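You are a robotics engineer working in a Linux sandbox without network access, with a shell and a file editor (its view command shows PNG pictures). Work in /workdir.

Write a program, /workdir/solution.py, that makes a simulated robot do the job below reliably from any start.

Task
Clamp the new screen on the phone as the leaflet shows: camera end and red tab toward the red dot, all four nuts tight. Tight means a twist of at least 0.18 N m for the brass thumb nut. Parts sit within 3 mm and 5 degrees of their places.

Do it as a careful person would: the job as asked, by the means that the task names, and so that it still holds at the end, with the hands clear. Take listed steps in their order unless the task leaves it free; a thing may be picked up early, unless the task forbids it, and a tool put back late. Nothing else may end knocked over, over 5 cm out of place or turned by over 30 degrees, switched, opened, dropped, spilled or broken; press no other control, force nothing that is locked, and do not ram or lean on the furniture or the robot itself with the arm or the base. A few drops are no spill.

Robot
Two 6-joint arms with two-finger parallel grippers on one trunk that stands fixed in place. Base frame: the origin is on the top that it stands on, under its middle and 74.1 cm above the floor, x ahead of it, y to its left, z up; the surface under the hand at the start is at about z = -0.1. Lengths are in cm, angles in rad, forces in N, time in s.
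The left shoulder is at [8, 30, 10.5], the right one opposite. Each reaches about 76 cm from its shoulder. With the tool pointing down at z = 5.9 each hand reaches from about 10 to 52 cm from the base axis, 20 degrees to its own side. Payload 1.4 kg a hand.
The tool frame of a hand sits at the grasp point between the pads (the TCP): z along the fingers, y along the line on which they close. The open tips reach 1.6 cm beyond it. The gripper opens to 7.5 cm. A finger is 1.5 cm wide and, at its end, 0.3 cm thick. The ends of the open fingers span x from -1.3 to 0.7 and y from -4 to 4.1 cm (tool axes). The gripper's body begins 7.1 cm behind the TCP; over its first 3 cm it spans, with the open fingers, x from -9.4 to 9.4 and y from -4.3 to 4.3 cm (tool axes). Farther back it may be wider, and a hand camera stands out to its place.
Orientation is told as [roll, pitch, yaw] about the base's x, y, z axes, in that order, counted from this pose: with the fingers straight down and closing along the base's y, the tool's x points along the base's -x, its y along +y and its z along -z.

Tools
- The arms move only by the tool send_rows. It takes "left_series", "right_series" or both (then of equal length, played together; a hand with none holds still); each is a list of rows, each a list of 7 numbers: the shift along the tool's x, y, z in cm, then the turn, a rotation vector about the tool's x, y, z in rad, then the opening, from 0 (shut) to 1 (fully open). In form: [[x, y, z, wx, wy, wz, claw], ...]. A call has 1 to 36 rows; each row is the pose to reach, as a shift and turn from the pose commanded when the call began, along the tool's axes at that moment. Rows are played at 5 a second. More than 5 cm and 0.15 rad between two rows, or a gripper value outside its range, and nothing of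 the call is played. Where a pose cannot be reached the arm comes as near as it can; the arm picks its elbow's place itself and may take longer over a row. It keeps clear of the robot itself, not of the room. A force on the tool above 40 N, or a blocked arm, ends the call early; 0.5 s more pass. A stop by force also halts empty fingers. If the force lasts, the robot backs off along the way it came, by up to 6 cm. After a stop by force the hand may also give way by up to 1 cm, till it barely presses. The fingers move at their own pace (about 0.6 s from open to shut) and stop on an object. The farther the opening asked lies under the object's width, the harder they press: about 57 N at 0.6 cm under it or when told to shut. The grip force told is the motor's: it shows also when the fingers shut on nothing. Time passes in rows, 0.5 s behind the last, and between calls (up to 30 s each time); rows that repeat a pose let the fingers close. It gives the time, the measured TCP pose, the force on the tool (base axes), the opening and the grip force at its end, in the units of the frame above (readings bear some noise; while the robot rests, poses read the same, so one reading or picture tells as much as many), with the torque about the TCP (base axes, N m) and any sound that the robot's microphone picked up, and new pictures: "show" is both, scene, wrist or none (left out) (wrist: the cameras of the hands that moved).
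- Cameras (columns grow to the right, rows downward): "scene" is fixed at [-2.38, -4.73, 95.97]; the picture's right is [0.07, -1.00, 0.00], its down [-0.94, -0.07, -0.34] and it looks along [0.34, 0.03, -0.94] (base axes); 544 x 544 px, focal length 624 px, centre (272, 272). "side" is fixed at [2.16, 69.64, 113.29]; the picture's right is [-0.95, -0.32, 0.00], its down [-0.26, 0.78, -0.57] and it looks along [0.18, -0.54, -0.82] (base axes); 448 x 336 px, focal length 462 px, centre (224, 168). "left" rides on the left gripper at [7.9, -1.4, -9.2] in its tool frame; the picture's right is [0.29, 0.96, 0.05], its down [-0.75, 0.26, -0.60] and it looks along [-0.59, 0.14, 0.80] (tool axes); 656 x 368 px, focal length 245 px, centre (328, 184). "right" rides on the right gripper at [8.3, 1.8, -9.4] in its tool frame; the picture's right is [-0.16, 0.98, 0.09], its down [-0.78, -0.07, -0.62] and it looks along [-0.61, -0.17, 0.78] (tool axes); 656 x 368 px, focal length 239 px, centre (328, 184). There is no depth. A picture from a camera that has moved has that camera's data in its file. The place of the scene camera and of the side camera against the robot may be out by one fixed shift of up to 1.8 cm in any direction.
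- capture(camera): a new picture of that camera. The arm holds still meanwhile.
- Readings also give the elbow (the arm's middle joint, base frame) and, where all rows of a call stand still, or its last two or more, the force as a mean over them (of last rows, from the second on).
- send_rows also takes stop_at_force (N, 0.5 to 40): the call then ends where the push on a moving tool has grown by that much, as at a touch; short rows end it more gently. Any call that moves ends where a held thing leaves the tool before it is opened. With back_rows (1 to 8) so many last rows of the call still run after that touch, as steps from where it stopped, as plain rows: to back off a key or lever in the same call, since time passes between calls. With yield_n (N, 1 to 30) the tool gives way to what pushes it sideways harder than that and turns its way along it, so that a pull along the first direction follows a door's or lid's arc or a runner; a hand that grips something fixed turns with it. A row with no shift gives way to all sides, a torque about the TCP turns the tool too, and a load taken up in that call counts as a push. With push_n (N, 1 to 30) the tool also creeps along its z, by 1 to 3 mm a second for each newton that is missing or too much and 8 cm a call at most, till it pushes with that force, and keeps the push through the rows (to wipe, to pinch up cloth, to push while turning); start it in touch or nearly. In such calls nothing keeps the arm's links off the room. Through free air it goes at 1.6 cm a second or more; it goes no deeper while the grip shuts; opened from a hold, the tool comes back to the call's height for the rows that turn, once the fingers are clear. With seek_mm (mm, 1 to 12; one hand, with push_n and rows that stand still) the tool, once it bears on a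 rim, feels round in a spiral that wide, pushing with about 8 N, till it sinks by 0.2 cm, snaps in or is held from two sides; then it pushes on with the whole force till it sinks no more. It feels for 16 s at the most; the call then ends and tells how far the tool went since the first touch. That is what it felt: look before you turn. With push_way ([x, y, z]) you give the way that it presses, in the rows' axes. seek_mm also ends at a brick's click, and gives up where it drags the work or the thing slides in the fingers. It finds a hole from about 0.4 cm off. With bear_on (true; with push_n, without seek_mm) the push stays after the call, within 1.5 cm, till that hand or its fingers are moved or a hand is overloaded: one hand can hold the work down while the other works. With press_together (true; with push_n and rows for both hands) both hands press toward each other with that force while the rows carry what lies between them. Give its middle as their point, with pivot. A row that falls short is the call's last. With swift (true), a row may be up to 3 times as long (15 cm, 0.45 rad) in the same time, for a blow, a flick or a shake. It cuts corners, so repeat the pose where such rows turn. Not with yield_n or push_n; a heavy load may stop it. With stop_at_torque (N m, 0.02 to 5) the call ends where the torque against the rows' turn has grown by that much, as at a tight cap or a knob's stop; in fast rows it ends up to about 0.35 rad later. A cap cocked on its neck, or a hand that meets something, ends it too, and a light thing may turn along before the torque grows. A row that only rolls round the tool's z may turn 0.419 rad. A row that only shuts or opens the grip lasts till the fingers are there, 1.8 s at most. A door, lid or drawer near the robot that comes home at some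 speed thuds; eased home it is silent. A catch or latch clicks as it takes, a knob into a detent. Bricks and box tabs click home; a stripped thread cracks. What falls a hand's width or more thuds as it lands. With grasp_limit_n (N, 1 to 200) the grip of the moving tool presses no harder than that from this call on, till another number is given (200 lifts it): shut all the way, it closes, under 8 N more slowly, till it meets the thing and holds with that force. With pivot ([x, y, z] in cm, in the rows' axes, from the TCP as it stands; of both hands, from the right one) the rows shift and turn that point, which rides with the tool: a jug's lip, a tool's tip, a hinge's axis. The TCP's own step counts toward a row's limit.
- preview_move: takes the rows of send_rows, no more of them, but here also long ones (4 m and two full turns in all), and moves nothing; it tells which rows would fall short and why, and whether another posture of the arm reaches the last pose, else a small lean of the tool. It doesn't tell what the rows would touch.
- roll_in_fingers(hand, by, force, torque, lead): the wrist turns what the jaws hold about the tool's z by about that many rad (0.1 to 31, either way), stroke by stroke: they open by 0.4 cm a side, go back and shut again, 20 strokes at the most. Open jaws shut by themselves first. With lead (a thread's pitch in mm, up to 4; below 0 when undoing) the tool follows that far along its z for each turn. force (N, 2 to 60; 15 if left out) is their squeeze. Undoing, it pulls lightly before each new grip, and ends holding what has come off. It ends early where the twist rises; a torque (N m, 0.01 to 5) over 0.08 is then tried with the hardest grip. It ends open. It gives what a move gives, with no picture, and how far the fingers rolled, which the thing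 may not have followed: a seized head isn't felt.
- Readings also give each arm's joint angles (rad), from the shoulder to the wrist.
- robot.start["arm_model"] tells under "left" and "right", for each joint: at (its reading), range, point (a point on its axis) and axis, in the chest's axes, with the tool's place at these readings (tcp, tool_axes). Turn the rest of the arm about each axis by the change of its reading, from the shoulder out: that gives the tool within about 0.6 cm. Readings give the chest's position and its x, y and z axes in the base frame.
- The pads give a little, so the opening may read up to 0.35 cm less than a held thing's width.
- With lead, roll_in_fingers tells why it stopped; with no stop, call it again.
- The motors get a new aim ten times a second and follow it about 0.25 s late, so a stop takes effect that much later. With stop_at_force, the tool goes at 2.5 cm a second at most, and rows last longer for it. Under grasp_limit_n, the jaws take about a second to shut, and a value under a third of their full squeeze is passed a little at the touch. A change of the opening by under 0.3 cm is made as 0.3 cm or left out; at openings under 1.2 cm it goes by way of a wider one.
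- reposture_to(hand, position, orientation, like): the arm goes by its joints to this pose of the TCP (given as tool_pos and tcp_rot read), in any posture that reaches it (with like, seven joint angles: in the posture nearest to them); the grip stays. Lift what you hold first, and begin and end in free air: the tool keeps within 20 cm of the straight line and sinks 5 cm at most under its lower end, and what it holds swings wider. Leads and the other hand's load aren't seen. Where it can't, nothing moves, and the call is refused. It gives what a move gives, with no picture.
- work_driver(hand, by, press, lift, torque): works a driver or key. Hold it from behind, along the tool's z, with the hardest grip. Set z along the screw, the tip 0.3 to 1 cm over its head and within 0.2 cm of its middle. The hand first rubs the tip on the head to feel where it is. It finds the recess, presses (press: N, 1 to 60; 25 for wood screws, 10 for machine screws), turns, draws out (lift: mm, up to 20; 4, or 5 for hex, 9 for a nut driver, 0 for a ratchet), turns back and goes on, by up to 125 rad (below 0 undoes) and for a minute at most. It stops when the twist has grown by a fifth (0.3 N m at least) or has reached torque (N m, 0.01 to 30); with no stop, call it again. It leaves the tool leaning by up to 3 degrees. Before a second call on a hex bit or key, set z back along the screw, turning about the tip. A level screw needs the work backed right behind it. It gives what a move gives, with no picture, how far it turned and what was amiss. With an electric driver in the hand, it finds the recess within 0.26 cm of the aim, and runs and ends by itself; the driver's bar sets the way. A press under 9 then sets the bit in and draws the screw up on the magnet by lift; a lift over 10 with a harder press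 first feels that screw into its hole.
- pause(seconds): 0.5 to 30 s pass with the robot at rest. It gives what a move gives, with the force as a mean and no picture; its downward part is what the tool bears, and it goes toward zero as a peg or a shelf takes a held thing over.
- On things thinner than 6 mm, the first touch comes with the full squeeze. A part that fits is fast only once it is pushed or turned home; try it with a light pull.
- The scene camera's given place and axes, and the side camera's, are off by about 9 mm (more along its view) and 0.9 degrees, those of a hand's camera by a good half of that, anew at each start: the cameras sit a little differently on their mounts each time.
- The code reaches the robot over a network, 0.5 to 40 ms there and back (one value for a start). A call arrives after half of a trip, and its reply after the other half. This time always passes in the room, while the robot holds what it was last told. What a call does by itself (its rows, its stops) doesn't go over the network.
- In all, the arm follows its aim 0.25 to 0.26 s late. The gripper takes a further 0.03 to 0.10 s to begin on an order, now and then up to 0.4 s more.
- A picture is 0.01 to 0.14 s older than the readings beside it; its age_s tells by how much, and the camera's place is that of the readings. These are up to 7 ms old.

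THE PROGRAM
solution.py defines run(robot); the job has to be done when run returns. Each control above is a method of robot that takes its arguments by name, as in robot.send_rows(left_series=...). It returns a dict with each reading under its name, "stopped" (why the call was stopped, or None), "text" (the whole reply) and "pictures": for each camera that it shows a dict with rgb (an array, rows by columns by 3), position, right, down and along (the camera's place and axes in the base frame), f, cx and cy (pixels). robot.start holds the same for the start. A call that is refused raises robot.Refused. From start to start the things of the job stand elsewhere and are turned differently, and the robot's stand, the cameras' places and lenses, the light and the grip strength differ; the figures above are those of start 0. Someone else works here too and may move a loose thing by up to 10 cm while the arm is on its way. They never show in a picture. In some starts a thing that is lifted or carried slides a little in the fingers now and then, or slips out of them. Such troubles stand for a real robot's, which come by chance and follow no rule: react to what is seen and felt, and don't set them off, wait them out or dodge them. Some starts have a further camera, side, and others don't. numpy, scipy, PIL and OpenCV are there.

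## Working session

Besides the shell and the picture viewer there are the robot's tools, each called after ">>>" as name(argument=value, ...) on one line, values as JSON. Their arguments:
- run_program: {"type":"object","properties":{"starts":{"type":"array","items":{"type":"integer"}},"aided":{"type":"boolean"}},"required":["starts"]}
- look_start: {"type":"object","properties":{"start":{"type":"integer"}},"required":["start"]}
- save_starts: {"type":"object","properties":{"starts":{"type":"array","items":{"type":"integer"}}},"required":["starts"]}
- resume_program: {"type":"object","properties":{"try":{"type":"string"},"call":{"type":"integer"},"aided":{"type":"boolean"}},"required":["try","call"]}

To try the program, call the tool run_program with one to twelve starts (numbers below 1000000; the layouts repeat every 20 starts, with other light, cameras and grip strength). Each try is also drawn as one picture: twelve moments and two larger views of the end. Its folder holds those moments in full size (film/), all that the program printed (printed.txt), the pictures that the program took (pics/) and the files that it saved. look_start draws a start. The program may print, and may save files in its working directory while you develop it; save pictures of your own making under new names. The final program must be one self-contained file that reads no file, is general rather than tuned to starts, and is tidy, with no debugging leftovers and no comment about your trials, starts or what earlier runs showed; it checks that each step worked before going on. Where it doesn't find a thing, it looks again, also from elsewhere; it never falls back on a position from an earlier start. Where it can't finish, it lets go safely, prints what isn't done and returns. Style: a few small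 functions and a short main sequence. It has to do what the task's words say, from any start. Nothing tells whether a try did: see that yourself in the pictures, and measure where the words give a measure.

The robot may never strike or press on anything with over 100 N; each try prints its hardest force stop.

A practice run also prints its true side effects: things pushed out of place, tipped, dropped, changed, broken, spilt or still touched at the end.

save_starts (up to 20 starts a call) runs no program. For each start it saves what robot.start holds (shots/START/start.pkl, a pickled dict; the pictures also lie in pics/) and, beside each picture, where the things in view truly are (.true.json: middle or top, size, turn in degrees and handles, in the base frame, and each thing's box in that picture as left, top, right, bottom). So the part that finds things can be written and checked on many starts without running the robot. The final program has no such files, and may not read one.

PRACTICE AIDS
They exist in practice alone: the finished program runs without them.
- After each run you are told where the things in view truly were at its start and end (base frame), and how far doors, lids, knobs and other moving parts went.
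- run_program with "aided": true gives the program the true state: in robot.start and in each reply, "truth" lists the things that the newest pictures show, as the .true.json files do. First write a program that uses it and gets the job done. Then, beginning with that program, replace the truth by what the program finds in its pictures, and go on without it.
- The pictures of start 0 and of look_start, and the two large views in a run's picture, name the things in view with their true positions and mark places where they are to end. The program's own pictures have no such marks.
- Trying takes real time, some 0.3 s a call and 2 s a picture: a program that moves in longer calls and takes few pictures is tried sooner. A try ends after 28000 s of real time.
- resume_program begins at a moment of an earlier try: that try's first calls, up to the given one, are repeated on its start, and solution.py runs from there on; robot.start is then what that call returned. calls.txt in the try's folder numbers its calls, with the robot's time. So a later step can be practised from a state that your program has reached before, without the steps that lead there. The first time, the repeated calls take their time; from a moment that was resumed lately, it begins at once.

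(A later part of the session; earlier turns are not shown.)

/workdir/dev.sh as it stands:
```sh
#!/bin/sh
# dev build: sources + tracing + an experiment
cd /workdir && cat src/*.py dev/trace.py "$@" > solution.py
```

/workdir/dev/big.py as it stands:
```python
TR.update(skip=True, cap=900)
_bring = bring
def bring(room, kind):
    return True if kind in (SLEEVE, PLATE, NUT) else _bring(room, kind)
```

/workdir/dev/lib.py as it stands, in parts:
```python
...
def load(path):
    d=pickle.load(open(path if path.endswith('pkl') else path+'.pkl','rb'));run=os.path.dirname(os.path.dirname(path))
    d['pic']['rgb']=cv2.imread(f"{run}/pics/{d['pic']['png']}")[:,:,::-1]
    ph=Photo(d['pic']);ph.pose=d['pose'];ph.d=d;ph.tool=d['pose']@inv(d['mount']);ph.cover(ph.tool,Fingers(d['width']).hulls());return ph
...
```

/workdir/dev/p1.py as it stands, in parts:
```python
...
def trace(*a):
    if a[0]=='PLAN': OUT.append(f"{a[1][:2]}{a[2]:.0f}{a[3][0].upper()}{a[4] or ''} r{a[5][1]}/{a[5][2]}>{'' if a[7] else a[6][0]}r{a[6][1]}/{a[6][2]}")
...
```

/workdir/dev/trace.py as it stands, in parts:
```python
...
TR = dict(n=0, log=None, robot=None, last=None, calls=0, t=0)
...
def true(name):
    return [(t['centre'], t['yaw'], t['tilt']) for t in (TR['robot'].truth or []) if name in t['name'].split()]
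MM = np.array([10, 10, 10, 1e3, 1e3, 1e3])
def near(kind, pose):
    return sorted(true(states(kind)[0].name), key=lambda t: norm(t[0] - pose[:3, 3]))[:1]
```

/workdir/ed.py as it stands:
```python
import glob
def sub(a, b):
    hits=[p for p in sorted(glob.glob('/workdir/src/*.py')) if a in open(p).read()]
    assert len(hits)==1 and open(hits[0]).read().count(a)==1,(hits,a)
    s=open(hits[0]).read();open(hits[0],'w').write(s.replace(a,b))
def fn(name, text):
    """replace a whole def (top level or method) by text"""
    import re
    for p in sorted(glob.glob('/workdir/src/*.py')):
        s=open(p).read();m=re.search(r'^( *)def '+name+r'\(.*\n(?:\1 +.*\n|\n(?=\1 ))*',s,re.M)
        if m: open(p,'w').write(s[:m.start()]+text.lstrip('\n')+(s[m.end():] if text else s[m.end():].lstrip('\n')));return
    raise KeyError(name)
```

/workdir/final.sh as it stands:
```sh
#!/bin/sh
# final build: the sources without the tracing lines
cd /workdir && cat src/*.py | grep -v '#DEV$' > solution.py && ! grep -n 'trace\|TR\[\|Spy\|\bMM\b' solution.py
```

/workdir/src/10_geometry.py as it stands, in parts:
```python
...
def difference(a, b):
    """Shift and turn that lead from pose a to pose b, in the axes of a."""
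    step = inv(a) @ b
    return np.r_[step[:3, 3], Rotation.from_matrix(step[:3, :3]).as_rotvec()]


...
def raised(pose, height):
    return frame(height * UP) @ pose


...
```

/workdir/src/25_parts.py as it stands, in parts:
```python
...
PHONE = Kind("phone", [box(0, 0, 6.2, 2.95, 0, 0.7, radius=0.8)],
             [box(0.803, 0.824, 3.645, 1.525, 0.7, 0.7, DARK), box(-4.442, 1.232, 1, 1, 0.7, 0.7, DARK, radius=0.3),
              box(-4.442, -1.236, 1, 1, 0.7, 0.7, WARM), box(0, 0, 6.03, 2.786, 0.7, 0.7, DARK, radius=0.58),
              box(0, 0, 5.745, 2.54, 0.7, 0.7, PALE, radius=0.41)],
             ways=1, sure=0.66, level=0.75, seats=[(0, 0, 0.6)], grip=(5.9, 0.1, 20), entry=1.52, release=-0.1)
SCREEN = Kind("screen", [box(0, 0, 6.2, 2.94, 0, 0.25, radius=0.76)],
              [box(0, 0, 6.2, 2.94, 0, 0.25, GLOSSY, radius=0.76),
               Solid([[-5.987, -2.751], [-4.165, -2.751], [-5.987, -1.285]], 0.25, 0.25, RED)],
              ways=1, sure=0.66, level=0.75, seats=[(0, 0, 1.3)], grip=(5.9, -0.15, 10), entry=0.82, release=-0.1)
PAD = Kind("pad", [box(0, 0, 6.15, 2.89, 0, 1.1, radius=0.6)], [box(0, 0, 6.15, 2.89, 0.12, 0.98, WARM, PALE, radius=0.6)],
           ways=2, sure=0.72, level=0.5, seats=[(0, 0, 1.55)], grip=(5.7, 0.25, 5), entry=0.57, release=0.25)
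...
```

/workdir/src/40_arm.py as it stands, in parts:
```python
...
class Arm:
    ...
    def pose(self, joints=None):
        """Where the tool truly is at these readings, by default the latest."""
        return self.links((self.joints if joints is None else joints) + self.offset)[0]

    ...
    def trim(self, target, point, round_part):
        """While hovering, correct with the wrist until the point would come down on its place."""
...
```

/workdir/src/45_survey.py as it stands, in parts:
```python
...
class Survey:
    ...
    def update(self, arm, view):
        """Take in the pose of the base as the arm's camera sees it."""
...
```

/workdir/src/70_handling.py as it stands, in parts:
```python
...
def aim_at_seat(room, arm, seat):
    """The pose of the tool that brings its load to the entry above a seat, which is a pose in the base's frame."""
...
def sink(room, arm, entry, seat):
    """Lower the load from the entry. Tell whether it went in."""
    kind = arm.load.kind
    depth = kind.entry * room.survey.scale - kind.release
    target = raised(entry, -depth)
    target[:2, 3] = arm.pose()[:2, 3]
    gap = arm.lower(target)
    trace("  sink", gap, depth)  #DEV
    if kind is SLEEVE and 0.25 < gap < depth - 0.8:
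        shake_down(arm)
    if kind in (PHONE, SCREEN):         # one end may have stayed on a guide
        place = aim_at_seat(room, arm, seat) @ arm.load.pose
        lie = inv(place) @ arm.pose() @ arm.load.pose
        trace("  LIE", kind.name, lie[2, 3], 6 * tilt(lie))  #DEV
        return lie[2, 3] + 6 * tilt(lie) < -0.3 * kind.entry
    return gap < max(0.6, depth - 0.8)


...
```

View /workdir/v/m.png

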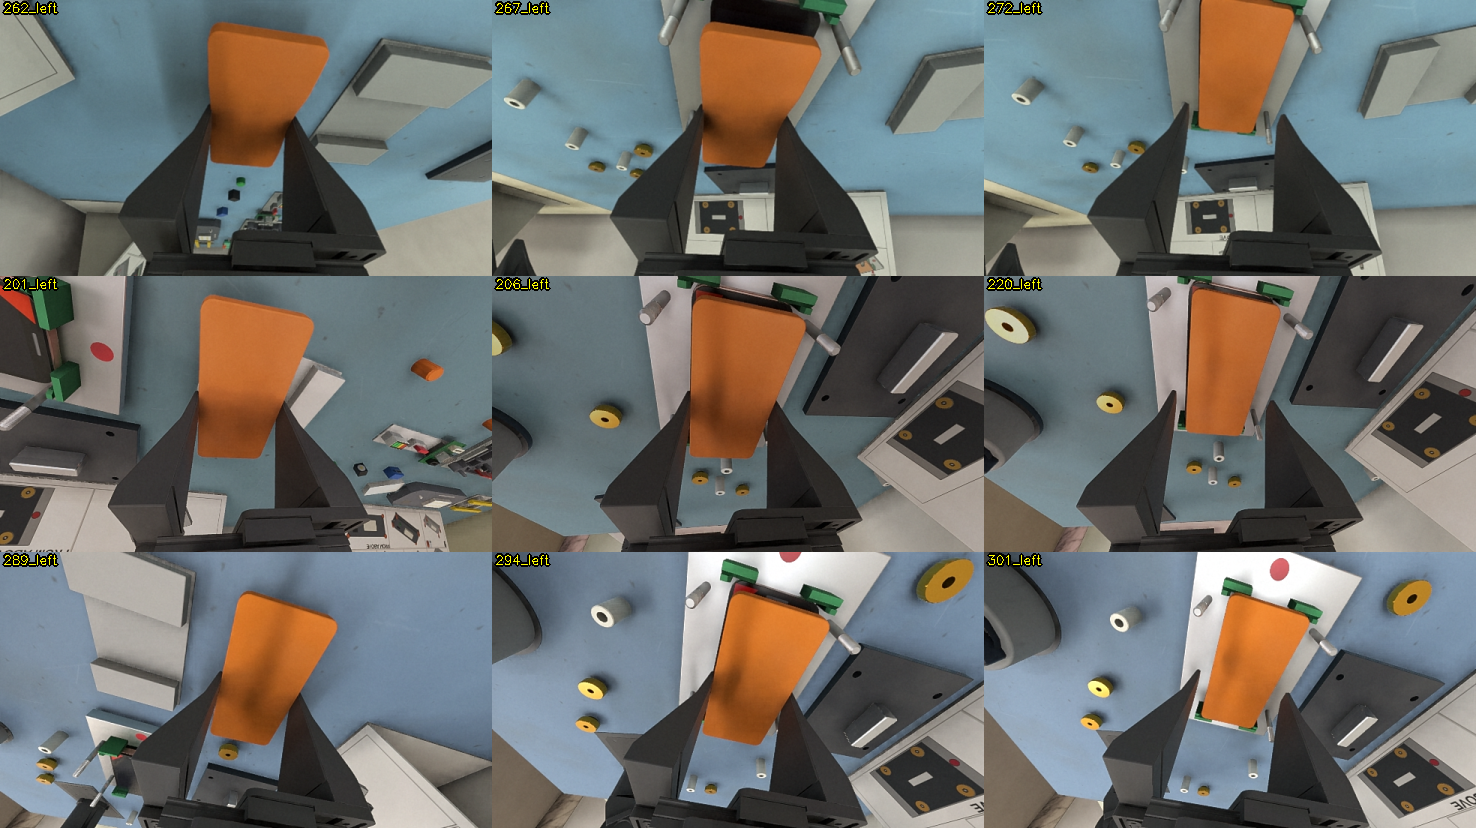

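View /workdir/v/n.png

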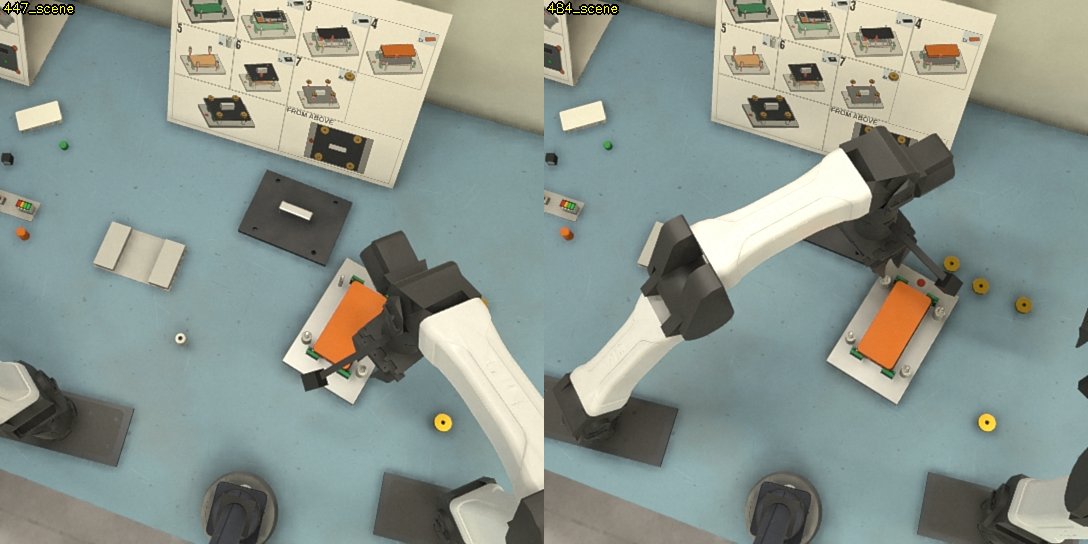

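```bash
cd /workdir; cat > dev/padlie.py <<'EOF'
TR.update(cap=420)
_sink = sink
def sink(room, arm, entry, seat):
    if arm.load.kind is not PAD: return _sink(room, arm, entry, seat)
    def lie(tag):
        place = aim_at_seat(room, arm, seat) @ arm.load.pose
        trace("  PADLIE", tag, difference(place, arm.pose() @ arm.load.pose) * MM, near(PAD, place), true('base'))
    lie('dip'); done = _sink(room, arm, entry, seat); lie('sunk')
    return done
EOF
./dev.sh dev/big.py dev/padlie.py
```

```text
(no output)
```

>>> run_program(starts=[144,146,150,87,77], aided=true)

```text
start 144: the program ran to its end; ended at 186 s after 132 calls; force stops 0; side effects: none; picture: runs/054_start144/film.png
truly, at the start (base frame, cm): press base middle [18.8, 11.7, 1.9], turned 155.0 degrees; screenless phone middle [26.7, 25.3, 1.0], turned 172.0 degrees; red-tabbed screen middle [27.3, 34.0, 0.8], turned 164.0 degrees; orange press pad middle [36.6, 28.0, -0.3], turned -92.0 degrees; press plate middle [40.6, 6.9, 0.7], turned -93.0 degrees; white stop sleeve middle [32.8, -0.5, 0.4], turned -89.0 degrees; white stop sleeve middle [15.4, -8.2, 0.4], turned 61.0 degrees; white stop sleeve middle [28.5, -9.2, 0.4], turned -157.0 degrees; white stop sleeve middle [22.3, -10.5, 0.4], turned 89.0 degrees; brass thumb nut middle [30.2, -16.6, -0.2], turned -91.0 degrees; brass thumb nut middle [38.5, -5.9, -0.2], turned 18.0 degrees; brass thumb nut middle [27.2, -4.9, -0.2], turned 44.0 degrees; brass thumb nut middle [33.8, -11.7, -0.2], turned 31.0 degrees; green button middle [35.7, 45.5, -0.3], turned -91.0 degrees; torch block middle [36.4, 50.6, 0.0], turned 144.0 degrees; screen press leaflet middle [57.4, 6.8, 12.4], turned -93.0 degrees
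truly, at the end (base frame, cm): press base middle [18.8, 11.7, 1.9], turned 155.0 degrees; screenless phone middle [18.8, 11.7, 1.4], turned 155.0 degrees; red-tabbed screen middle [18.8, 11.7, 1.8], turned 155.0 degrees; orange press pad middle [18.8, 11.8, 2.4], turned -25.0 degrees; press plate middle [40.6, 6.9, 0.7], turned -93.0 degrees; white stop sleeve middle [32.8, -0.5, 0.4], turned -89.0 degrees; white stop sleeve middle [15.4, -8.2, 0.4], turned 61.0 degrees; white stop sleeve middle [28.5, -9.2, 0.4], turned -157.0 degrees; white stop sleeve middle [22.3, -10.5, 0.4], turned 89.0 degrees; brass thumb nut middle [30.2, -16.6, -0.2], turned -91.0 degrees; brass thumb nut middle [38.5, -5.9, -0.2], turned 18.0 degrees; brass thumb nut middle [27.2, -4.9, -0.2], turned 44.0 degrees; brass thumb nut middle [33.8, -11.7, -0.2], turned 31.0 degrees; corner guard middle [24.1, 47.4, 0.2], turned -92.0 degrees; corner guard middle [22.4, 53.3, 0.2], turned -151.0 degrees; charge gauge middle [27.9, 51.4, 0.5], turned -93.0 degrees
Trying again, as the pad does not lie in its seat.
The screen is clamped; the nuts are tight at N m.

start 146: the program ran to its end; ended at 198 s after 213 calls; force stops 0; side effects: none; picture: runs/054_start146/film.png
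truly, at the start (base frame, cm): press base middle [28.2, 2.4, 2.4], turned -107.0 degrees; screenless phone middle [51.3, 25.6, -0.3], turned -101.0 degrees; red-tabbed screen middle [33.4, 30.3, 1.0], turned 171.0 degrees; orange press pad middle [32.2, 21.3, 1.4], turned 179.0 degrees; press plate middle [44.2, 2.1, 1.1], turned -103.0 degrees; white stop sleeve middle [10.3, -13.0, 0.7], turned 29.0 degrees; white stop sleeve middle [55.3, -25.1, 0.7], turned -69.0 degrees; white stop sleeve middle [23.9, -18.7, 0.7], turned -136.0 degrees; white stop sleeve middle [26.0, -11.7, 0.7], turned -13.0 degrees; brass thumb nut middle [21.1, -16.1, 0.1], turned 178.0 degrees; brass thumb nut middle [11.9, 8.1, 0.1], turned 130.0 degrees; brass thumb nut middle [15.2, -0.6, 0.1], turned 72.0 degrees; brass thumb nut middle [27.5, -23.1, 0.1], turned -47.0 degrees; green button middle [47.2, 39.6, -0.2], turned -80.0 degrees; charge gauge middle [39.3, 44.7, 0.7], turned -103.0 degrees; corner guard middle [29.1, 40.0, 0.4], turned -108.0 degrees
truly, at the end (base frame, cm): press base middle [28.2, 2.4, 2.4], turned -107.0 degrees; screenless phone middle [28.2, 2.4, 1.9], turned -107.0 degrees; red-tabbed screen middle [28.2, 2.5, 2.4], turned -107.0 degrees; orange press pad middle [28.2, 2.4, 3.0], turned 74.0 degrees; press plate middle [44.2, 2.1, 1.1], turned -103.0 degrees; white stop sleeve middle [10.3, -13.0, 0.7], turned 29.0 degrees; white stop sleeve middle [55.3, -25.1, 0.7], turned -69.0 degrees; white stop sleeve middle [23.9, -18.7, 0.7], turned -136.0 degrees; white stop sleeve middle [26.0, -11.7, 0.7], turned -13.0 degrees; brass thumb nut middle [21.1, -16.1, 0.1], turned 178.0 degrees; brass thumb nut middle [11.9, 8.1, 0.1], turned 130.0 degrees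; brass thumb nut middle [15.2, -0.6, 0.1], turned 72.0 degrees; brass thumb nut middle [27.5, -23.1, 0.1], turned -47.0 degrees; corner guard middle [28.2, 54.5, 0.4], turned -108.0 degrees; corner guard middle [29.1, 40.0, 0.4], turned -108.0 degrees; charge gauge middle [39.3, 44.7, 0.7], turned -103.0 degrees
The screen is clamped; the nuts are tight at N m.

start 150: the program ran to its end; ended at 226 s after 298 calls; force stops 0; side effects: none; picture: runs/054_start150/film.png
truly, at the start (base frame, cm): press base middle [25.0, -4.6, 3.0], turned -104.0 degrees; screenless phone middle [29.4, 11.2, 1.8], turned 164.0 degrees; red-tabbed screen middle [29.9, 21.7, 1.6], turned 171.0 degrees; orange press pad middle [40.4, 14.9, 0.5], turned -98.0 degrees; press plate middle [39.2, -11.8, 1.7], turned -104.0 degrees; white stop sleeve middle [15.4, -32.7, 1.3], turned 5.0 degrees; white stop sleeve middle [36.9, -33.6, 1.3], turned 31.0 degrees; white stop sleeve middle [28.2, -24.9, 1.3], turned 56.0 degrees; white stop sleeve middle [13.7, -0.3, 1.3], turned -3.0 degrees; brass thumb nut middle [2.9, -15.9, 0.7], turned -145.0 degrees; brass thumb nut middle [7.2, -9.1, 0.7], turned -58.0 degrees; brass thumb nut middle [18.7, -36.6, 0.7], turned 7.0 degrees; brass thumb nut middle [38.1, 2.4, 0.7], turned 4.0 degrees; charge gauge middle [35.1, 36.7, 1.4], turned -102.0 degrees; green button middle [48.7, 34.6, 0.4], turned -73.0 degrees; corner guard middle [29.6, 34.4, 1.0], turned -141.0 degrees
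truly, at the end (base frame, cm): press base middle [25.0, -4.6, 3.0], turned -104.0 degrees; screenless phone middle [25.0, -4.6, 2.5], turned -104.0 degrees; red-tabbed screen middle [25.0, -4.5, 3.0], turned -104.0 degrees; orange press pad middle [25.1, -4.6, 3.6], turned 77.0 degrees; press plate middle [39.2, -11.8, 1.7], turned -104.0 degrees; white stop sleeve middle [15.4, -32.7, 1.3], turned 5.0 degrees; white stop sleeve middle [36.9, -33.6, 1.3], turned 31.0 degrees; white stop sleeve middle [28.2, -24.9, 1.3], turned 56.0 degrees; white stop sleeve middle [13.7, -0.3, 1.3], turned -3.0 degrees; brass thumb nut middle [2.9, -15.9, 0.7], turned -145.0 degrees; brass thumb nut middle [7.2, -9.1, 0.7], turned -58.0 degrees; brass thumb nut middle [18.7, -36.6, 0.7], turned 7.0 degrees; brass thumb nut middle [38.1, 2.4, 0.7], turned 4.0 degrees; corner guard middle [27.9, 42.4, 1.0], turned -63.0 degrees; charging board middle [37.4, 48.1, 1.9], turned -102.0 degrees; corner guard middle [29.6, 34.4, 1.0], turned -141.0 degrees
Trying again, as the right arm was stopped (stopped in row 4 (right hand): the held thing left the tool; the commanded pose is now the measured one).
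Trying again, as the screen does not lie in its seat.
The screen is clamped; the nuts are tight at N m.

start 87: the program ran to its end; ended at 161 s after 115 calls; force stops 0; side effects: none; picture: runs/054_start87/film.png
truly, at the start (base frame, cm): press base middle [29.5, -9.8, 2.4], turned 162.0 degrees; screenless phone middle [35.2, 19.0, 1.3], turned 157.0 degrees; red-tabbed screen middle [32.3, 30.0, 1.1], turned 179.0 degrees; orange press pad middle [48.2, 26.5, -0.1], turned -101.0 degrees; press plate middle [45.9, 2.5, 1.1], turned -100.0 degrees; white stop sleeve middle [23.8, -23.1, 0.8], turned -166.0 degrees; white stop sleeve middle [30.8, 3.5, 0.8], turned 14.0 degrees; white stop sleeve middle [21.6, 14.8, 0.8], turned -146.0 degrees; white stop sleeve middle [52.3, 13.6, 0.8], turned 144.0 degrees; brass thumb nut middle [41.9, -16.6, 0.1], turned 92.0 degrees; brass thumb nut middle [18.9, -25.8, 0.1], turned -142.0 degrees; brass thumb nut middle [37.8, -28.6, 0.1], turned 179.0 degrees; brass thumb nut middle [39.3, -21.6, 0.1], turned -39.0 degrees; charge gauge middle [36.9, 46.0, 0.8], turned -95.0 degrees; corner guard middle [32.5, 44.9, 0.5], turned -120.0 degrees; green button middle [49.6, 44.1, -0.1], turned -100.0 degrees
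truly, at the end (base frame, cm): press base middle [29.5, -9.8, 2.4], turned 162.0 degrees; screenless phone middle [29.5, -9.8, 1.8], turned 162.0 degrees; red-tabbed screen middle [29.5, -9.8, 2.3], turned 162.0 degrees; orange press pad middle [29.4, -9.8, 3.0], turned 161.0 degrees; press plate middle [45.9, 2.5, 1.1], turned -100.0 degrees; white stop sleeve middle [23.8, -23.1, 0.8], turned -166.0 degrees; white stop sleeve middle [30.8, 3.5, 0.8], turned 14.0 degrees; white stop sleeve middle [21.6, 14.8, 0.8], turned -146.0 degrees; white stop sleeve middle [52.3, 13.6, 0.8], turned 144.0 degrees; brass thumb nut middle [41.9, -16.6, 0.1], turned 92.0 degrees; brass thumb nut middle [18.9, -25.8, 0.1], turned -142.0 degrees; brass thumb nut middle [37.8, -28.6, 0.1], turned 179.0 degrees; brass thumb nut middle [39.3, -21.6, 0.1], turned -39.0 degrees; corner guard middle [23.4, 54.8, 0.5], turned -89.0 degrees; corner guard middle [32.5, 44.9, 0.5], turned -120.0 degrees; charge gauge middle [36.9, 46.0, 0.8], turned -95.0 degrees
Trying again, as the pad does not lie in its seat.
The screen is clamped; the nuts are tight at N m.

start 77: the program ran to its end; ended at 159 s after 108 calls; force stops 0; side effects: none; picture: runs/054_start77/film.png
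truly, at the start (base frame, cm): press base middle [17.2, -2.1, 2.1], turned 14.0 degrees; screenless phone middle [27.9, 13.2, 1.0], turned 179.0 degrees; red-tabbed screen middle [26.5, 23.5, 0.7], turned -176.0 degrees; orange press pad middle [40.7, 17.3, -0.4], turned -80.0 degrees; press plate middle [39.8, -1.1, 0.8], turned -52.0 degrees; white stop sleeve middle [13.7, -21.7, 0.5], turned 74.0 degrees; white stop sleeve middle [35.4, -15.7, 0.5], turned -49.0 degrees; white stop sleeve middle [25.7, -33.5, 0.5], turned -175.0 degrees; white stop sleeve middle [18.8, -19.0, 0.5], turned 19.0 degrees; brass thumb nut middle [25.7, -24.2, -0.2], turned 142.0 degrees; brass thumb nut middle [32.0, -20.3, -0.2], turned 110.0 degrees; brass thumb nut middle [47.3, -28.9, -0.2], turned -77.0 degrees; brass thumb nut middle [41.7, -24.2, -0.2], turned -100.0 degrees; green button middle [35.1, 33.6, -0.4], turned -43.0 degrees; charge gauge middle [25.5, 39.4, 0.5], turned -83.0 degrees; torch block middle [32.0, 48.5, -0.1], turned 161.0 degrees
truly, at the end (base frame, cm): press base middle [17.2, -2.1, 2.1], turned 14.0 degrees; screenless phone middle [17.2, -2.1, 1.5], turned 14.0 degrees; red-tabbed screen middle [17.3, -2.1, 2.0], turned 14.0 degrees; orange press pad middle [17.1, -2.0, 2.7], turned 13.0 degrees; press plate middle [39.8, -1.1, 0.8], turned -52.0 degrees; white stop sleeve middle [13.7, -21.7, 0.5], turned 74.0 degrees; white stop sleeve middle [35.4, -15.7, 0.5], turned -49.0 degrees; white stop sleeve middle [25.7, -33.5, 0.5], turned -175.0 degrees; white stop sleeve middle [18.8, -19.0, 0.5], turned 19.0 degrees; brass thumb nut middle [25.7, -24.2, -0.2], turned 142.0 degrees; brass thumb nut middle [32.0, -20.3, -0.2], turned 110.0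 degrees; brass thumb nut middle [47.3, -28.9, -0.2], turned -77.0 degrees; brass thumb nut middle [41.7, -24.2, -0.2], turned -100.0 degrees; charging board middle [24.1, 50.8, 1.0], turned -83.0 degrees; red fuse middle [24.8, 44.8, 0.5], turned -83.0 degrees; corner guard middle [13.1, 40.6, 0.1], turned -111.0 degrees
The screen is clamped; the nuts are tight at N m.
```

```bash
cd /workdir && ./final.sh; for s in 144 146 150 87 77; do echo == $s; awk '/PLAN pad/{f=1} f' runs/054_start$s/trace.txt | grep -E 'PLAN pad|PADLIE|DIP|SEATED|TROUBLE| held ' | awk '!/ held /||!h++' | tr -s ' ' | cut -c1-150 | head -7; done
```

```text
== 144
[84 121s] PLAN pad 4.31 left 0.2 ([35.7, 27.8], 30, -1.5) ([18.1, 11.8], 22, 0.5) (0, 0, 1.55)
[92 133s] held 0.899 114 [ 0.52 -0.01 5.38 0.39 -1.5 -1.6 ] 5.624 [([36.2, 28.3, 2.6], -92.0, 1)]
[98 142s] DIP [-2.93 1.97 -4.36 9.39 21.97 2.55]
[99 142s] PADLIE dip [ -3.8 1.34 -4.35 15.85 -30.88 9.59] [([18.6, 12.0, 2.8], -25.0, 1)] [([18.8, 11.7, 1.9], 155.0, 0)]
[100 142s] PADLIE sunk [ -3.76 1.37 -4.39 16.74 -31.49 9.54] [([18.6, 12.0, 2.8], -25.0, 1)] [([18.8, 11.7, 1.9], 155.0, 0)]
[103 145s] SEATED pad 0.925 117 [ 3.75 -0.95 3.28] 0.037 [([18.7, 12.0, 2.5], -26.0, 0)]
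[103 145s] TROUBLE the pad does not lie in its seat 
== 146
[183 156s] PLAN pad 0.821 left 0 ([32.5, 21.5], 28, 0.3) ([28.2, 2.6], 35, -1.0) (0, 0, 1.55)
[193 172s] held 0.967 124 [ 0.22 -0.16 -1.13 -8.49 -10.03 -3.2 ] 5.759 [([31.9, 21.4, 4.1], 179.0, 1)]
[206 188s] DIP [ 1.78 -0.09 -1.9 10.21 1.47 -2.83]
[207 188s] PADLIE dip [ 0.37 0.66 -2.18 14.49 3.2 2.7 ] [([28.3, 2.3, 3.5], 73.0, 1)] [([28.2, 2.4, 2.4], -107.0, 0)]
[209 189s] PADLIE sunk [ 0.27 -0.03 -6.31 -9.83 -0.97 5. ] [([28.2, 2.4, 3.1], 74.0, 0)] [([28.2, 2.4, 2.4], -107.0, 0)]
[212 192s] SEATED pad 0.951 149 [-0.09 -0.14 0.7 ] 0.007 [([28.2, 2.4, 3.0], 74.0, 0)]
== 150
[276 185s] PLAN pad 2.775 left 0 ([39.3, 15.1], 37, 1.9) ([24.0, -4.4], 39, -0.7) (0, 0, 1.55)
[285 202s] held 0.98 117 [ -0.1 -0.2 -0.7 -13.19 -6.12 -5.42] 5.745 [([40.1, 15.0, 3.0], -98.0, 1)]
[292 218s] DIP [-0.03 0.11 -2.67 -7.43 -3.31 -0.38]
[293 218s] PADLIE dip [-0.02 0.46 -2.92 -8.1 -4.13 2.03] [([25.1, -4.6, 4.0], 77.0, 0)] [([25.0, -4.6, 3.0], -104.0, 0)]
[294 218s] PADLIE sunk [-0.02 0.46 -2.94 -8.3 -4.04 2.1 ] [([25.1, -4.6, 4.0], 77.0, 0)] [([25.0, -4.6, 3.0], -104.0, 0)]
[297 220s] SEATED pad 0.933 147 [-0.89 -0.2 2.04] 0.026 [([25.1, -4.6, 3.6], 77.0, 0)]
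== 87
[72 100s] PLAN pad 4.72 left 0.2 ([48.0, 26.6], 42, 1.5) ([29.3, -9.5], 46, 0.7) (0, 0, 1.55)
[80 113s] held 0.823 116 [-0.51 -0.07 3.96 0.35 -0.78 -3.87] 5.66 [([47.8, 26.3, 2.3], -101.0, 2)]
[88 124s] DIP [-3.11 4.02 -5.74 23.69 17.38 8.73]
[89 124s] PADLIE dip [-3.04 3.86 -5.69 18.21 4.51 10.89] [([29.4, -9.3, 3.2], 162.0, 1)] [([29.5, -9.8, 2.4], 162.0, 0)]
[90 124s] PADLIE sunk [-3.04 3.86 -5.69 17.1 4.27 10.84] [([29.4, -9.3, 3.2], 162.0, 1)] [([29.5, -9.8, 2.4], 162.0, 0)]
[93 126s] SEATED pad 0.821 112 [ 2.34 -3.53 1.48] 0.012 [([29.4, -9.3, 3.1], 163.0, 0)]
[93 126s] TROUBLE the pad does not lie in its seat 
== 77
[85 126s] PLAN pad 2.467 left 0 ([41.8, 17.5], 38, -1.1) ([18.8, -2.0], 34, 1.4) (0, 0, 1.55)
[93 139s] held 0.877 113 [ 0.22 -0.18 4.44 -9.03 -1.57 -1.36] 5.688 [([40.6, 17.3, 2.4], -80.0, 1)]
[101 150s] DIP [ 0.73 0.68 -0.7 -0.73 2.81 7.08]
[102 150s] PADLIE dip [-2.45 0.37 -1.06 11.61 -0.51 1.51] [([17.1, -2.0, 3.3], 14.0, 1)] [([17.2, -2.1, 2.1], 14.0, 0)]
[104 151s] PADLIE sunk [-1.17 1.17 -5.19 18.24 4.33 -1.93] [([17.1, -2.0, 2.9], 14.0, 1)] [([17.2, -2.1, 2.1], 14.0, 0)]
[107 154s] SEATED pad 0.898 146 [-1.03 1.29 0.95] 0.008 [([17.1, -2.0, 2.7], 13.0, 0)]
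```

```bash
cd /workdir && for spec in "87 81 88" "144 93 98"; do set -- $spec; echo == $1; awk -v a=$2 -v b=$3 '{n=substr($1,2)+0} n>=a&&n<=b' runs/054_start$1/trace.txt | grep -E ' mv |trim|off' | tr -s ' ' | cut -c1-110; done
```

```text
== 87
[81 117s] mv l [28.87 -9.31 7.19] lag [ -4 -5 8 -24 -4 -16] F [0.9, -3.1, 1.3] w 5.78 6.0 
[82 117s] off [-2.41 0.23 26.36 0.52 -4.36 16.11]
[83 119s] mv l [29.17 -9.7 5.58] lag [ -8 -22 10 -16 -9 -16] F [2.5, -5.3, 1.2] w 5.78 5.8 
[84 120s] mv l [29.17 -9.72 5.56] lag [ -8 -28 10 -14 -8 -11] F [1.8, -3.2, 0.1] w 5.78 6.7 
[85 120s] off [ 0.73 -3.19 10.04 -12.45 -6.5 -12.7 ]
[85 120s] trim [ 0. 9.2 0. 8.97 12.55 12.2 ]
[86 121s] mv l [29.21 -9.63 5.52] lag [ -8 -27 7 18 14 20] F [1.2, -4.5, 0.0] w 5.78 6.3 
[86 121s] trim [ 0. 8.2 -0. 6.84 6.78 13.32]
[87 122s] mv l [29.21 -9.5 5.49] lag [ -6 -27 6 18 20 20] F [2.9, -5.6, 0.4] w 5.78 6.7 
[87 122s] trim [0. 7.77 0. 0.84 1.26 0.4 ]
[88 124s] mv l [29.04 -9.02 4.57] lag [-6 12 3 5 12 12] F [-2.8, 4.6, -0.4] w 5.78 6.0 
== 144
[93 138s] mv l [17.69 11.92 5.92] lag [ -1 13 4 -13 12 6] F [0.7, 0.0, 1.8] w 5.21 5.0 
[94 138s] off [-5.03 1.33 19.43 3.63 21.71 -8.87]
[95 139s] mv l [18.19 11.41 5.35] lag [ -2 -17 15 -17 11 9] F [1.7, -3.9, 1.2] w 5.21 4.5 
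[96 139s] off [ 4.57 -2.59 13.63 -22.37 -39.79 0.13]
[96 139s] trim [ 0. 40.07 0. 9.42 0.36 0.25]
[97 140s] mv l [18.07 11.54 5.45] lag [ -2 -12 15 10 13 9] F [3.0, -2.5, 0.7] w 5.21 5.5 
[97 140s] trim [ 0. 45.83 0. 1.01 1.92 0.5 ]
[98 142s] mv l [17.79 12.05 4.09] lag [ 2 19 7 10 14 10] F [0.1, -0.2, 2.1] w 5.21 5.2 
```

```bash
cd /workdir && cat > /tmp/e.py <<'EOF'
from ed import *
sub("""    if kind in (PHONE, SCREEN):         # one end may have stayed on a guide
""", """    if kind is PAD:                     # it is too soft for the guides to centre it
        arm.trim(raised(aim_at_seat(room, arm, seat), -depth), arm.load.pose[:3, 3], False)
    if kind in (PHONE, SCREEN):         # one end may have stayed on a guide
""")
EOF
PYTHONPATH=. python3 /tmp/e.py; ./dev.sh dev/big.py dev/padlie.py
```

```text
(no output)
```

>>> run_program(starts=[144,87,67,124,110,92], aided=true)

```text
start 144: the program ran to its end; ended at 170 s after 133 calls; force stops 0; side effects: none; picture: runs/055_start144/film.png
truly, at the start (base frame, cm): press base middle [18.8, 11.7, 1.9], turned 155.0 degrees; screenless phone middle [26.7, 25.3, 1.0], turned 172.0 degrees; red-tabbed screen middle [27.3, 34.0, 0.8], turned 164.0 degrees; orange press pad middle [36.6, 28.0, -0.3], turned -92.0 degrees; press plate middle [40.6, 6.9, 0.7], turned -93.0 degrees; white stop sleeve middle [32.8, -0.5, 0.4], turned -89.0 degrees; white stop sleeve middle [15.4, -8.2, 0.4], turned 61.0 degrees; white stop sleeve middle [28.5, -9.2, 0.4], turned -157.0 degrees; white stop sleeve middle [22.3, -10.5, 0.4], turned 89.0 degrees; brass thumb nut middle [30.2, -16.6, -0.2], turned -91.0 degrees; brass thumb nut middle [38.5, -5.9, -0.2], turned 18.0 degrees; brass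 thumb nut middle [27.2, -4.9, -0.2], turned 44.0 degrees; brass thumb nut middle [33.8, -11.7, -0.2], turned 31.0 degrees; green button middle [35.7, 45.5, -0.3], turned -91.0 degrees; torch block middle [36.4, 50.6, 0.0], turned 144.0 degrees; screen press leaflet middle [57.4, 6.8, 12.4], turned -93.0 degrees
truly, at the end (base frame, cm): press base middle [18.8, 11.7, 1.9], turned 155.0 degrees; screenless phone middle [18.8, 11.7, 1.4], turned 155.0 degrees; red-tabbed screen middle [18.8, 11.7, 1.8], turned 155.0 degrees; orange press pad middle [18.8, 11.8, 2.4], turned -26.0 degrees; press plate middle [40.6, 6.9, 0.7], turned -93.0 degrees; white stop sleeve middle [32.8, -0.5, 0.4], turned -89.0 degrees; white stop sleeve middle [15.4, -8.2, 0.4], turned 61.0 degrees; white stop sleeve middle [28.5, -9.2, 0.4], turned -157.0 degrees; white stop sleeve middle [22.3, -10.5, 0.4], turned 89.0 degrees; brass thumb nut middle [30.2, -16.6, -0.2], turned -91.0 degrees; brass thumb nut middle [38.5, -5.9, -0.2], turned 18.0 degrees; brass thumb nut middle [27.2, -4.9, -0.2], turned 44.0 degrees; brass thumb nut middle [33.8, -11.7, -0.2], turned 31.0 degrees; corner guard middle [24.1, 47.4, 0.2], turned -92.0 degrees; corner guard middle [22.4, 53.3, 0.2], turned -151.0 degrees; charge gauge middle [27.9, 51.4, 0.5], turned -93.0 degrees
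The screen is clamped; the nuts are tight at N m.

start 87: the program ran to its end; ended at 142 s after 106 calls; force stops 0; side effects: none; picture: runs/055_start87/film.png
truly, at the start (base frame, cm): press base middle [29.5, -9.8, 2.4], turned 162.0 degrees; screenless phone middle [35.2, 19.0, 1.3], turned 157.0 degrees; red-tabbed screen middle [32.3, 30.0, 1.1], turned 179.0 degrees; orange press pad middle [48.2, 26.5, -0.1], turned -101.0 degrees; press plate middle [45.9, 2.5, 1.1], turned -100.0 degrees; white stop sleeve middle [23.8, -23.1, 0.8], turned -166.0 degrees; white stop sleeve middle [30.8, 3.5, 0.8], turned 14.0 degrees; white stop sleeve middle [21.6, 14.8, 0.8], turned -146.0 degrees; white stop sleeve middle [52.3, 13.6, 0.8], turned 144.0 degrees; brass thumb nut middle [41.9, -16.6, 0.1], turned 92.0 degrees; brass thumb nut middle [18.9, -25.8, 0.1], turned -142.0 degrees; brass thumb nut middle [37.8, -28.6, 0.1], turned 179.0 degrees; brass thumb nut middle [39.3, -21.6, 0.1], turned -39.0 degrees; charge gauge middle [36.9, 46.0, 0.8], turned -95.0 degrees; corner guard middle [32.5, 44.9, 0.5], turned -120.0 degrees; green button middle [49.6, 44.1, -0.1], turned -100.0 degrees
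truly, at the end (base frame, cm): press base middle [29.5, -9.8, 2.4], turned 162.0 degrees; screenless phone middle [29.5, -9.8, 1.8], turned 162.0 degrees; red-tabbed screen middle [29.5, -9.8, 2.3], turned 161.0 degrees; orange press pad middle [29.6, -9.7, 3.0], turned 162.0 degrees; press plate middle [45.9, 2.5, 1.1], turned -100.0 degrees; white stop sleeve middle [23.8, -23.1, 0.8], turned -166.0 degrees; white stop sleeve middle [30.8, 3.5, 0.8], turned 14.0 degrees; white stop sleeve middle [21.6, 14.8, 0.8], turned -146.0 degrees; white stop sleeve middle [52.3, 13.6, 0.8], turned 144.0 degrees; brass thumb nut middle [41.9, -16.6, 0.1], turned 92.0 degrees; brass thumb nut middle [18.9, -25.8, 0.1], turned -142.0 degrees; brass thumb nut middle [37.8, -28.6, 0.1], turned 179.0 degrees; brass thumb nut middle [39.3, -21.6, 0.1], turned -39.0 degrees; corner guard middle [23.4, 54.8, 0.5], turned -89.0 degrees; corner guard middle [32.5, 44.9, 0.5], turned -120.0 degrees; charge gauge middle [36.9, 46.0, 0.8], turned -95.0 degrees
The screen is clamped; the nuts are tight at N m.

start 67: the program ran to its end; ended at 171 s after 127 calls; force stops 0; side effects: none; picture: runs/055_start67/film.png
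truly, at the start (base frame, cm): press base middle [29.5, -9.8, 2.4], turned 162.0 degrees; screenless phone middle [35.2, 19.0, 1.3], turned 157.0 degrees; red-tabbed screen middle [32.3, 30.0, 1.1], turned 179.0 degrees; orange press pad middle [48.2, 26.5, -0.1], turned -101.0 degrees; press plate middle [45.9, 2.5, 1.1], turned -100.0 degrees; white stop sleeve middle [23.8, -23.1, 0.8], turned -166.0 degrees; white stop sleeve middle [30.8, 3.5, 0.8], turned 14.0 degrees; white stop sleeve middle [21.6, 14.8, 0.8], turned -146.0 degrees; white stop sleeve middle [52.3, 13.6, 0.8], turned 144.0 degrees; brass thumb nut middle [41.9, -16.6, 0.1], turned 92.0 degrees; brass thumb nut middle [18.9, -25.8, 0.1], turned -142.0 degrees; brass thumb nut middle [37.8, -28.6, 0.1], turned 179.0 degrees; brass thumb nut middle [39.3, -21.6, 0.1], turned -39.0 degrees; charge gauge middle [36.9, 46.0, 0.8], turned -95.0 degrees; corner guard middle [32.5, 44.9, 0.5], turned -120.0 degrees; green button middle [49.6, 44.1, -0.1], turned -100.0 degrees
truly, at the end (base frame, cm): press base middle [29.5, -9.8, 2.4], turned 162.0 degrees; screenless phone middle [29.4, -9.7, 1.8], turned 162.0 degrees; red-tabbed screen middle [29.5, -9.8, 2.3], turned 162.0 degrees; orange press pad middle [29.5, -9.7, 3.0], turned 162.0 degrees; press plate middle [45.9, 2.5, 1.1], turned -100.0 degrees; white stop sleeve middle [23.8, -23.1, 0.8], turned -166.0 degrees; white stop sleeve middle [30.8, 3.5, 0.8], turned 14.0 degrees; white stop sleeve middle [21.6, 14.8, 0.8], turned -146.0 degrees; white stop sleeve middle [52.3, 13.6, 0.8], turned 144.0 degrees; brass thumb nut middle [41.9, -16.6, 0.1], turned 92.0 degrees; brass thumb nut middle [18.9, -25.8, 0.1], turned -142.0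 degrees; brass thumb nut middle [37.8, -28.6, 0.1], turned 179.0 degrees; brass thumb nut middle [39.3, -21.6, 0.1], turned -39.0 degrees; corner guard middle [23.4, 54.8, 0.5], turned -89.0 degrees; corner guard middle [32.5, 44.9, 0.5], turned -120.0 degrees; corner guard middle [32.2, 53.1, 0.5], turned -110.0 degrees
Trying again, as the left arm was stopped (stopped in row 9 (left hand): the held thing left the tool; the commanded pose is now the measured one).
The screen is clamped; the nuts are tight at N m.

start 124: the program ran to its end; ended at 137 s after 102 calls; force stops 0; side effects: none; picture: runs/055_start124/film.png
truly, at the start (base frame, cm): press base middle [18.8, 11.7, 1.9], turned 155.0 degrees; screenless phone middle [26.7, 25.3, 1.0], turned 172.0 degrees; red-tabbed screen middle [27.3, 34.0, 0.8], turned 164.0 degrees; orange press pad middle [36.6, 28.0, -0.3], turned -92.0 degrees; press plate middle [40.6, 6.9, 0.7], turned -93.0 degrees; white stop sleeve middle [32.8, -0.5, 0.4], turned -89.0 degrees; white stop sleeve middle [15.4, -8.2, 0.4], turned 61.0 degrees; white stop sleeve middle [28.5, -9.2, 0.4], turned -157.0 degrees; white stop sleeve middle [22.3, -10.5, 0.4], turned 89.0 degrees; brass thumb nut middle [30.2, -16.6, -0.2], turned -91.0 degrees; brass thumb nut middle [38.5, -5.9, -0.2], turned 18.0 degrees; brass thumb nut middle [27.2, -4.9, -0.2], turned 44.0 degrees; brass thumb nut middle [33.8, -11.7, -0.2], turned 31.0 degrees; green button middle [35.7, 45.5, -0.3], turned -91.0 degrees; torch block middle [36.4, 50.6, 0.0], turned 144.0 degrees; screen press leaflet middle [57.4, 6.8, 12.4], turned -93.0 degrees
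truly, at the end (base frame, cm): press base middle [18.8, 11.7, 1.9], turned 155.0 degrees; screenless phone middle [18.8, 11.7, 1.4], turned 154.0 degrees; red-tabbed screen middle [18.8, 11.7, 1.8], turned 154.0 degrees; orange press pad middle [18.8, 11.7, 2.4], turned -26.0 degrees; press plate middle [40.6, 6.9, 0.7], turned -93.0 degrees; white stop sleeve middle [32.8, -0.5, 0.4], turned -89.0 degrees; white stop sleeve middle [15.4, -8.2, 0.4], turned 61.0 degrees; white stop sleeve middle [28.5, -9.2, 0.4], turned -157.0 degrees; white stop sleeve middle [22.3, -10.5, 0.4], turned 89.0 degrees; brass thumb nut middle [30.2, -16.6, -0.2], turned -91.0 degrees; brass thumb nut middle [38.5, -5.9, -0.2], turned 18.0 degrees; brass thumb nut middle [27.2, -4.9, -0.2], turned 44.0 degrees; brass thumb nut middle [33.8, -11.7, -0.2], turned 31.0 degrees; corner guard middle [24.1, 47.4, 0.2], turned -92.0 degrees; corner guard middle [16.5, 57.0, 0.2], turned -75.0 degrees; charging board middle [28.5, 62.1, 1.0], turned -93.0 degrees
The screen is clamped; the nuts are tight at N m.

start 110: the program ran to its end; ended at 194 s after 285 calls; force stops 0; side effects: none; picture: runs/055_start110/film.png
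truly, at the start (base frame, cm): press base middle [25.0, -4.6, 3.0], turned -104.0 degrees; screenless phone middle [29.4, 11.2, 1.8], turned 164.0 degrees; red-tabbed screen middle [29.9, 21.7, 1.6], turned 171.0 degrees; orange press pad middle [40.4, 14.9, 0.5], turned -98.0 degrees; press plate middle [39.2, -11.8, 1.7], turned -104.0 degrees; white stop sleeve middle [15.4, -32.7, 1.3], turned 5.0 degrees; white stop sleeve middle [36.9, -33.6, 1.3], turned 31.0 degrees; white stop sleeve middle [28.2, -24.9, 1.3], turned 56.0 degrees; white stop sleeve middle [13.7, -0.3, 1.3], turned -3.0 degrees; brass thumb nut middle [2.9, -15.9, 0.7], turned -145.0 degrees; brass thumb nut middle [7.2, -9.1, 0.7], turned -58.0 degrees; brass thumb nut middle [18.7, -36.6, 0.7], turned 7.0 degrees; brass thumb nut middle [38.1, 2.4, 0.7], turned 4.0 degrees; charge gauge middle [35.1, 36.7, 1.4], turned -102.0 degrees; green button middle [48.7, 34.6, 0.4], turned -73.0 degrees; red fuse middle [36.2, 42.1, 1.4], turned -102.0 degrees
truly, at the end (base frame, cm): press base middle [25.0, -4.6, 3.0], turned -104.0 degrees; screenless phone middle [25.0, -4.6, 2.5], turned -104.0 degrees; red-tabbed screen middle [25.0, -4.6, 3.0], turned -104.0 degrees; orange press pad middle [25.0, -4.6, 3.6], turned 76.0 degrees; press plate middle [39.2, -11.8, 1.7], turned -104.0 degrees; white stop sleeve middle [15.4, -32.7, 1.3], turned 5.0 degrees; white stop sleeve middle [36.9, -33.6, 1.3], turned 31.0 degrees; white stop sleeve middle [28.2, -24.9, 1.3], turned 56.0 degrees; white stop sleeve middle [13.7, -0.3, 1.3], turned -3.0 degrees; brass thumb nut middle [2.9, -15.9, 0.7], turned -145.0 degrees; brass thumb nut middle [7.2, -9.1, 0.7], turned -58.0 degrees; brass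 thumb nut middle [18.7, -36.6, 0.7], turned 7.0 degrees; brass thumb nut middle [38.1, 2.4, 0.7], turned 4.0 degrees; corner guard middle [32.1, 43.8, 1.0], turned -85.0 degrees; charging board middle [37.4, 48.1, 1.9], turned -102.0 degrees; corner guard middle [29.6, 34.4, 1.0], turned -141.0 degrees
The screen is clamped; the nuts are tight at N m.

start 92: the program ran to its end; ended at 213 s after 142 calls; force stops 0; side effects: none; picture: runs/055_start92/film.png
truly, at the start (base frame, cm): press base middle [22.1, -10.2, 2.6], turned -75.0 degrees; screenless phone middle [28.7, 21.4, 1.6], turned 170.0 degrees; red-tabbed screen middle [28.7, 30.8, 1.3], turned 173.0 degrees; orange press pad middle [45.2, 26.5, 0.2], turned -110.0 degrees; press plate middle [43.0, 4.3, 1.3], turned -90.0 degrees; white stop sleeve middle [8.9, -17.1, 1.0], turned -138.0 degrees; white stop sleeve middle [31.4, -6.5, 1.0], turned -106.0 degrees; white stop sleeve middle [30.8, 13.0, 1.0], turned 153.0 degrees; white stop sleeve middle [36.2, 14.5, 1.0], turned -35.0 degrees; brass thumb nut middle [13.0, -23.3, 0.4], turned -21.0 degrees; brass thumb nut middle [45.1, -30.0, 0.4], turned -138.0 degrees; brass thumb nut middle [17.4, -27.8, 0.4], turned 125.0 degrees; brass thumb nut middle [33.0, -23.8, 0.4], turned -43.0 degrees; green button middle [37.1, 41.1, 0.2], turned -102.0 degrees; charge gauge middle [29.7, 45.9, 1.1], turned -89.0 degrees; torch block middle [40.2, 51.0, 0.5], turned -137.0 degrees
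truly, at the end (base frame, cm): press base middle [22.1, -10.2, 2.6], turned -75.0 degrees; screenless phone middle [22.1, -10.3, 2.1], turned -75.0 degrees; red-tabbed screen middle [22.1, -10.2, 2.5], turned -75.0 degrees; orange press pad middle [22.1, -10.3, 3.2], turned 105.0 degrees; press plate middle [43.0, 4.3, 1.3], turned -90.0 degrees; white stop sleeve middle [8.9, -17.1, 1.0], turned -138.0 degrees; white stop sleeve middle [31.4, -6.5, 1.0], turned -106.0 degrees; white stop sleeve middle [30.8, 13.0, 1.0], turned 153.0 degrees; white stop sleeve middle [36.2, 14.5, 1.0], turned -35.0 degrees; brass thumb nut middle [13.0, -23.3, 0.4], turned -21.0 degrees; brass thumb nut middle [45.1, -30.0, 0.4], turned -138.0 degrees; brass thumb nut middle [17.4, -27.8, 0.4], turned 125.0 degrees; brass thumb nut middle [33.0, -23.8, 0.4], turned -43.0 degrees; corner guard middle [17.0, 49.3, 0.7], turned -34.0 degrees; corner guard middle [25.4, 52.7, 0.7], turned -55.0 degrees; corner guard middle [20.4, 42.1, 0.7], turned -128.0 degrees
The screen is clamped; the nuts are tight at N m.
```

```bash
cd /workdir && ./final.sh; for s in 144 87 67 124 110 92; do echo == $s; awk '/PLAN pad/{f=1} f' runs/055_start$s/trace.txt | grep -E 'PADLIE|SEATED|TROUBLE' | tr -s ' ' | cut -c1-140 | head -5; done
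```

```text
== 144
[121 157s] PADLIE dip [-3.43 1.16 -3.11 7.15 13.68 4.4 ] [([18.6, 11.9, 2.9], -25.0, 1)] [([18.8, 11.7, 1.9], 155.0, 0)]
[129 162s] PADLIE sunk [-1.42 1.52 -4.61 11.4 9.52 -1.21] [([18.8, 11.9, 2.7], -26.0, 1)] [([18.8, 11.7, 1.9], 155.0, 0)]
[132 165s] SEATED pad 0.965 110 [ 2.54 -0.38 2.71] 0.023 [([18.8, 11.8, 2.4], -26.0, 0)]
== 87
[95 128s] PADLIE dip [ 0.78 0.94 -2.27 6.29 -11.22 6.84] [([29.6, -9.7, 3.6], 162.0, 1)] [([29.5, -9.8, 2.4], 162.0, 0)]
[102 133s] PADLIE sunk [ 0.03 0.59 -4.04 -3.98 1.44 -1.87] [([29.6, -9.7, 3.4], 162.0, 0)] [([29.5, -9.8, 2.4], 162.0, 0)]
[105 136s] SEATED pad 0.978 127 [-0.21 -0.55 0.68] 0.001 [([29.6, -9.7, 3.0], 162.0, 0)]
== 67
[87 120s] TROUBLE the left arm was stopped (stopped in row 9 (left hand): the held thing left the tool; the commanded pose is now the measur
[112 154s] PADLIE dip [-1.59 1.36 -0.73 7.38 -0.94 -3.92] [([29.4, -9.6, 3.7], 162.0, 0)] [([29.5, -9.8, 2.4], 162.0, 0)]
[123 162s] PADLIE sunk [-1.21 0.96 -6.06 2.3 -3.84 0.09] [([29.4, -9.6, 3.2], 162.0, 0)] [([29.5, -9.8, 2.4], 162.0, 0)]
[126 165s] SEATED pad 0.979 133 [ 1.18 -0.77 0.66] 0.002 [([29.5, -9.7, 3.0], 162.0, 0)]
== 124
[95 128s] PADLIE dip [-1.05 0.07 -4.92 9.58 16.51 -1.97] [([18.8, 11.7, 2.7], -26.0, 1)] [([18.8, 11.7, 1.9], 155.0, 0)]
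[98 129s] PADLIE sunk [-1.18 0.14 -5.25 10.04 18.19 -1.75] [([18.8, 11.7, 2.7], -26.0, 1)] [([18.8, 11.7, 1.9], 155.0, 0)]
[101 132s] SEATED pad 0.964 107 [ 0.8 -0.15 0.41] 0.003 [([18.8, 11.7, 2.4], -26.0, 0)]
== 110
[276 181s] PADLIE dip [-1.44 -1.66 -0.86 -7.43 1.97 -2.25] [([24.9, -4.4, 4.2], 76.0, 1)] [([25.0, -4.6, 3.0], -104.0, 0)]
[281 184s] PADLIE sunk [ 0.11 -0.05 -5.33 2.33 7.89 -4.65] [([25.0, -4.6, 3.7], 76.0, 1)] [([25.0, -4.6, 3.0], -104.0, 0)]
[284 187s] SEATED pad 0.953 146 [ 0.14 -0. 0.72] 0.01 [([25.0, -4.6, 3.6], 76.0, 0)]
== 92
[135 203s] PADLIE dip [ 0.27 0.07 -1.04 -4.17 -3.56 -0.98] [([22.2, -10.3, 3.9], 105.0, 0)] [([22.1, -10.2, 2.6], -75.0, 0)]
[138 204s] PADLIE sunk [-0.46 0.01 -5.02 -4.55 0.27 -1.21] [([22.1, -10.2, 3.5], 105.0, 0)] [([22.1, -10.2, 2.6], -75.0, 0)]
[141 207s] SEATED pad 0.967 151 [-0.34 0.11 0.34] 0.001 [([22.1, -10.3, 3.2], 105.0, 0)]
```

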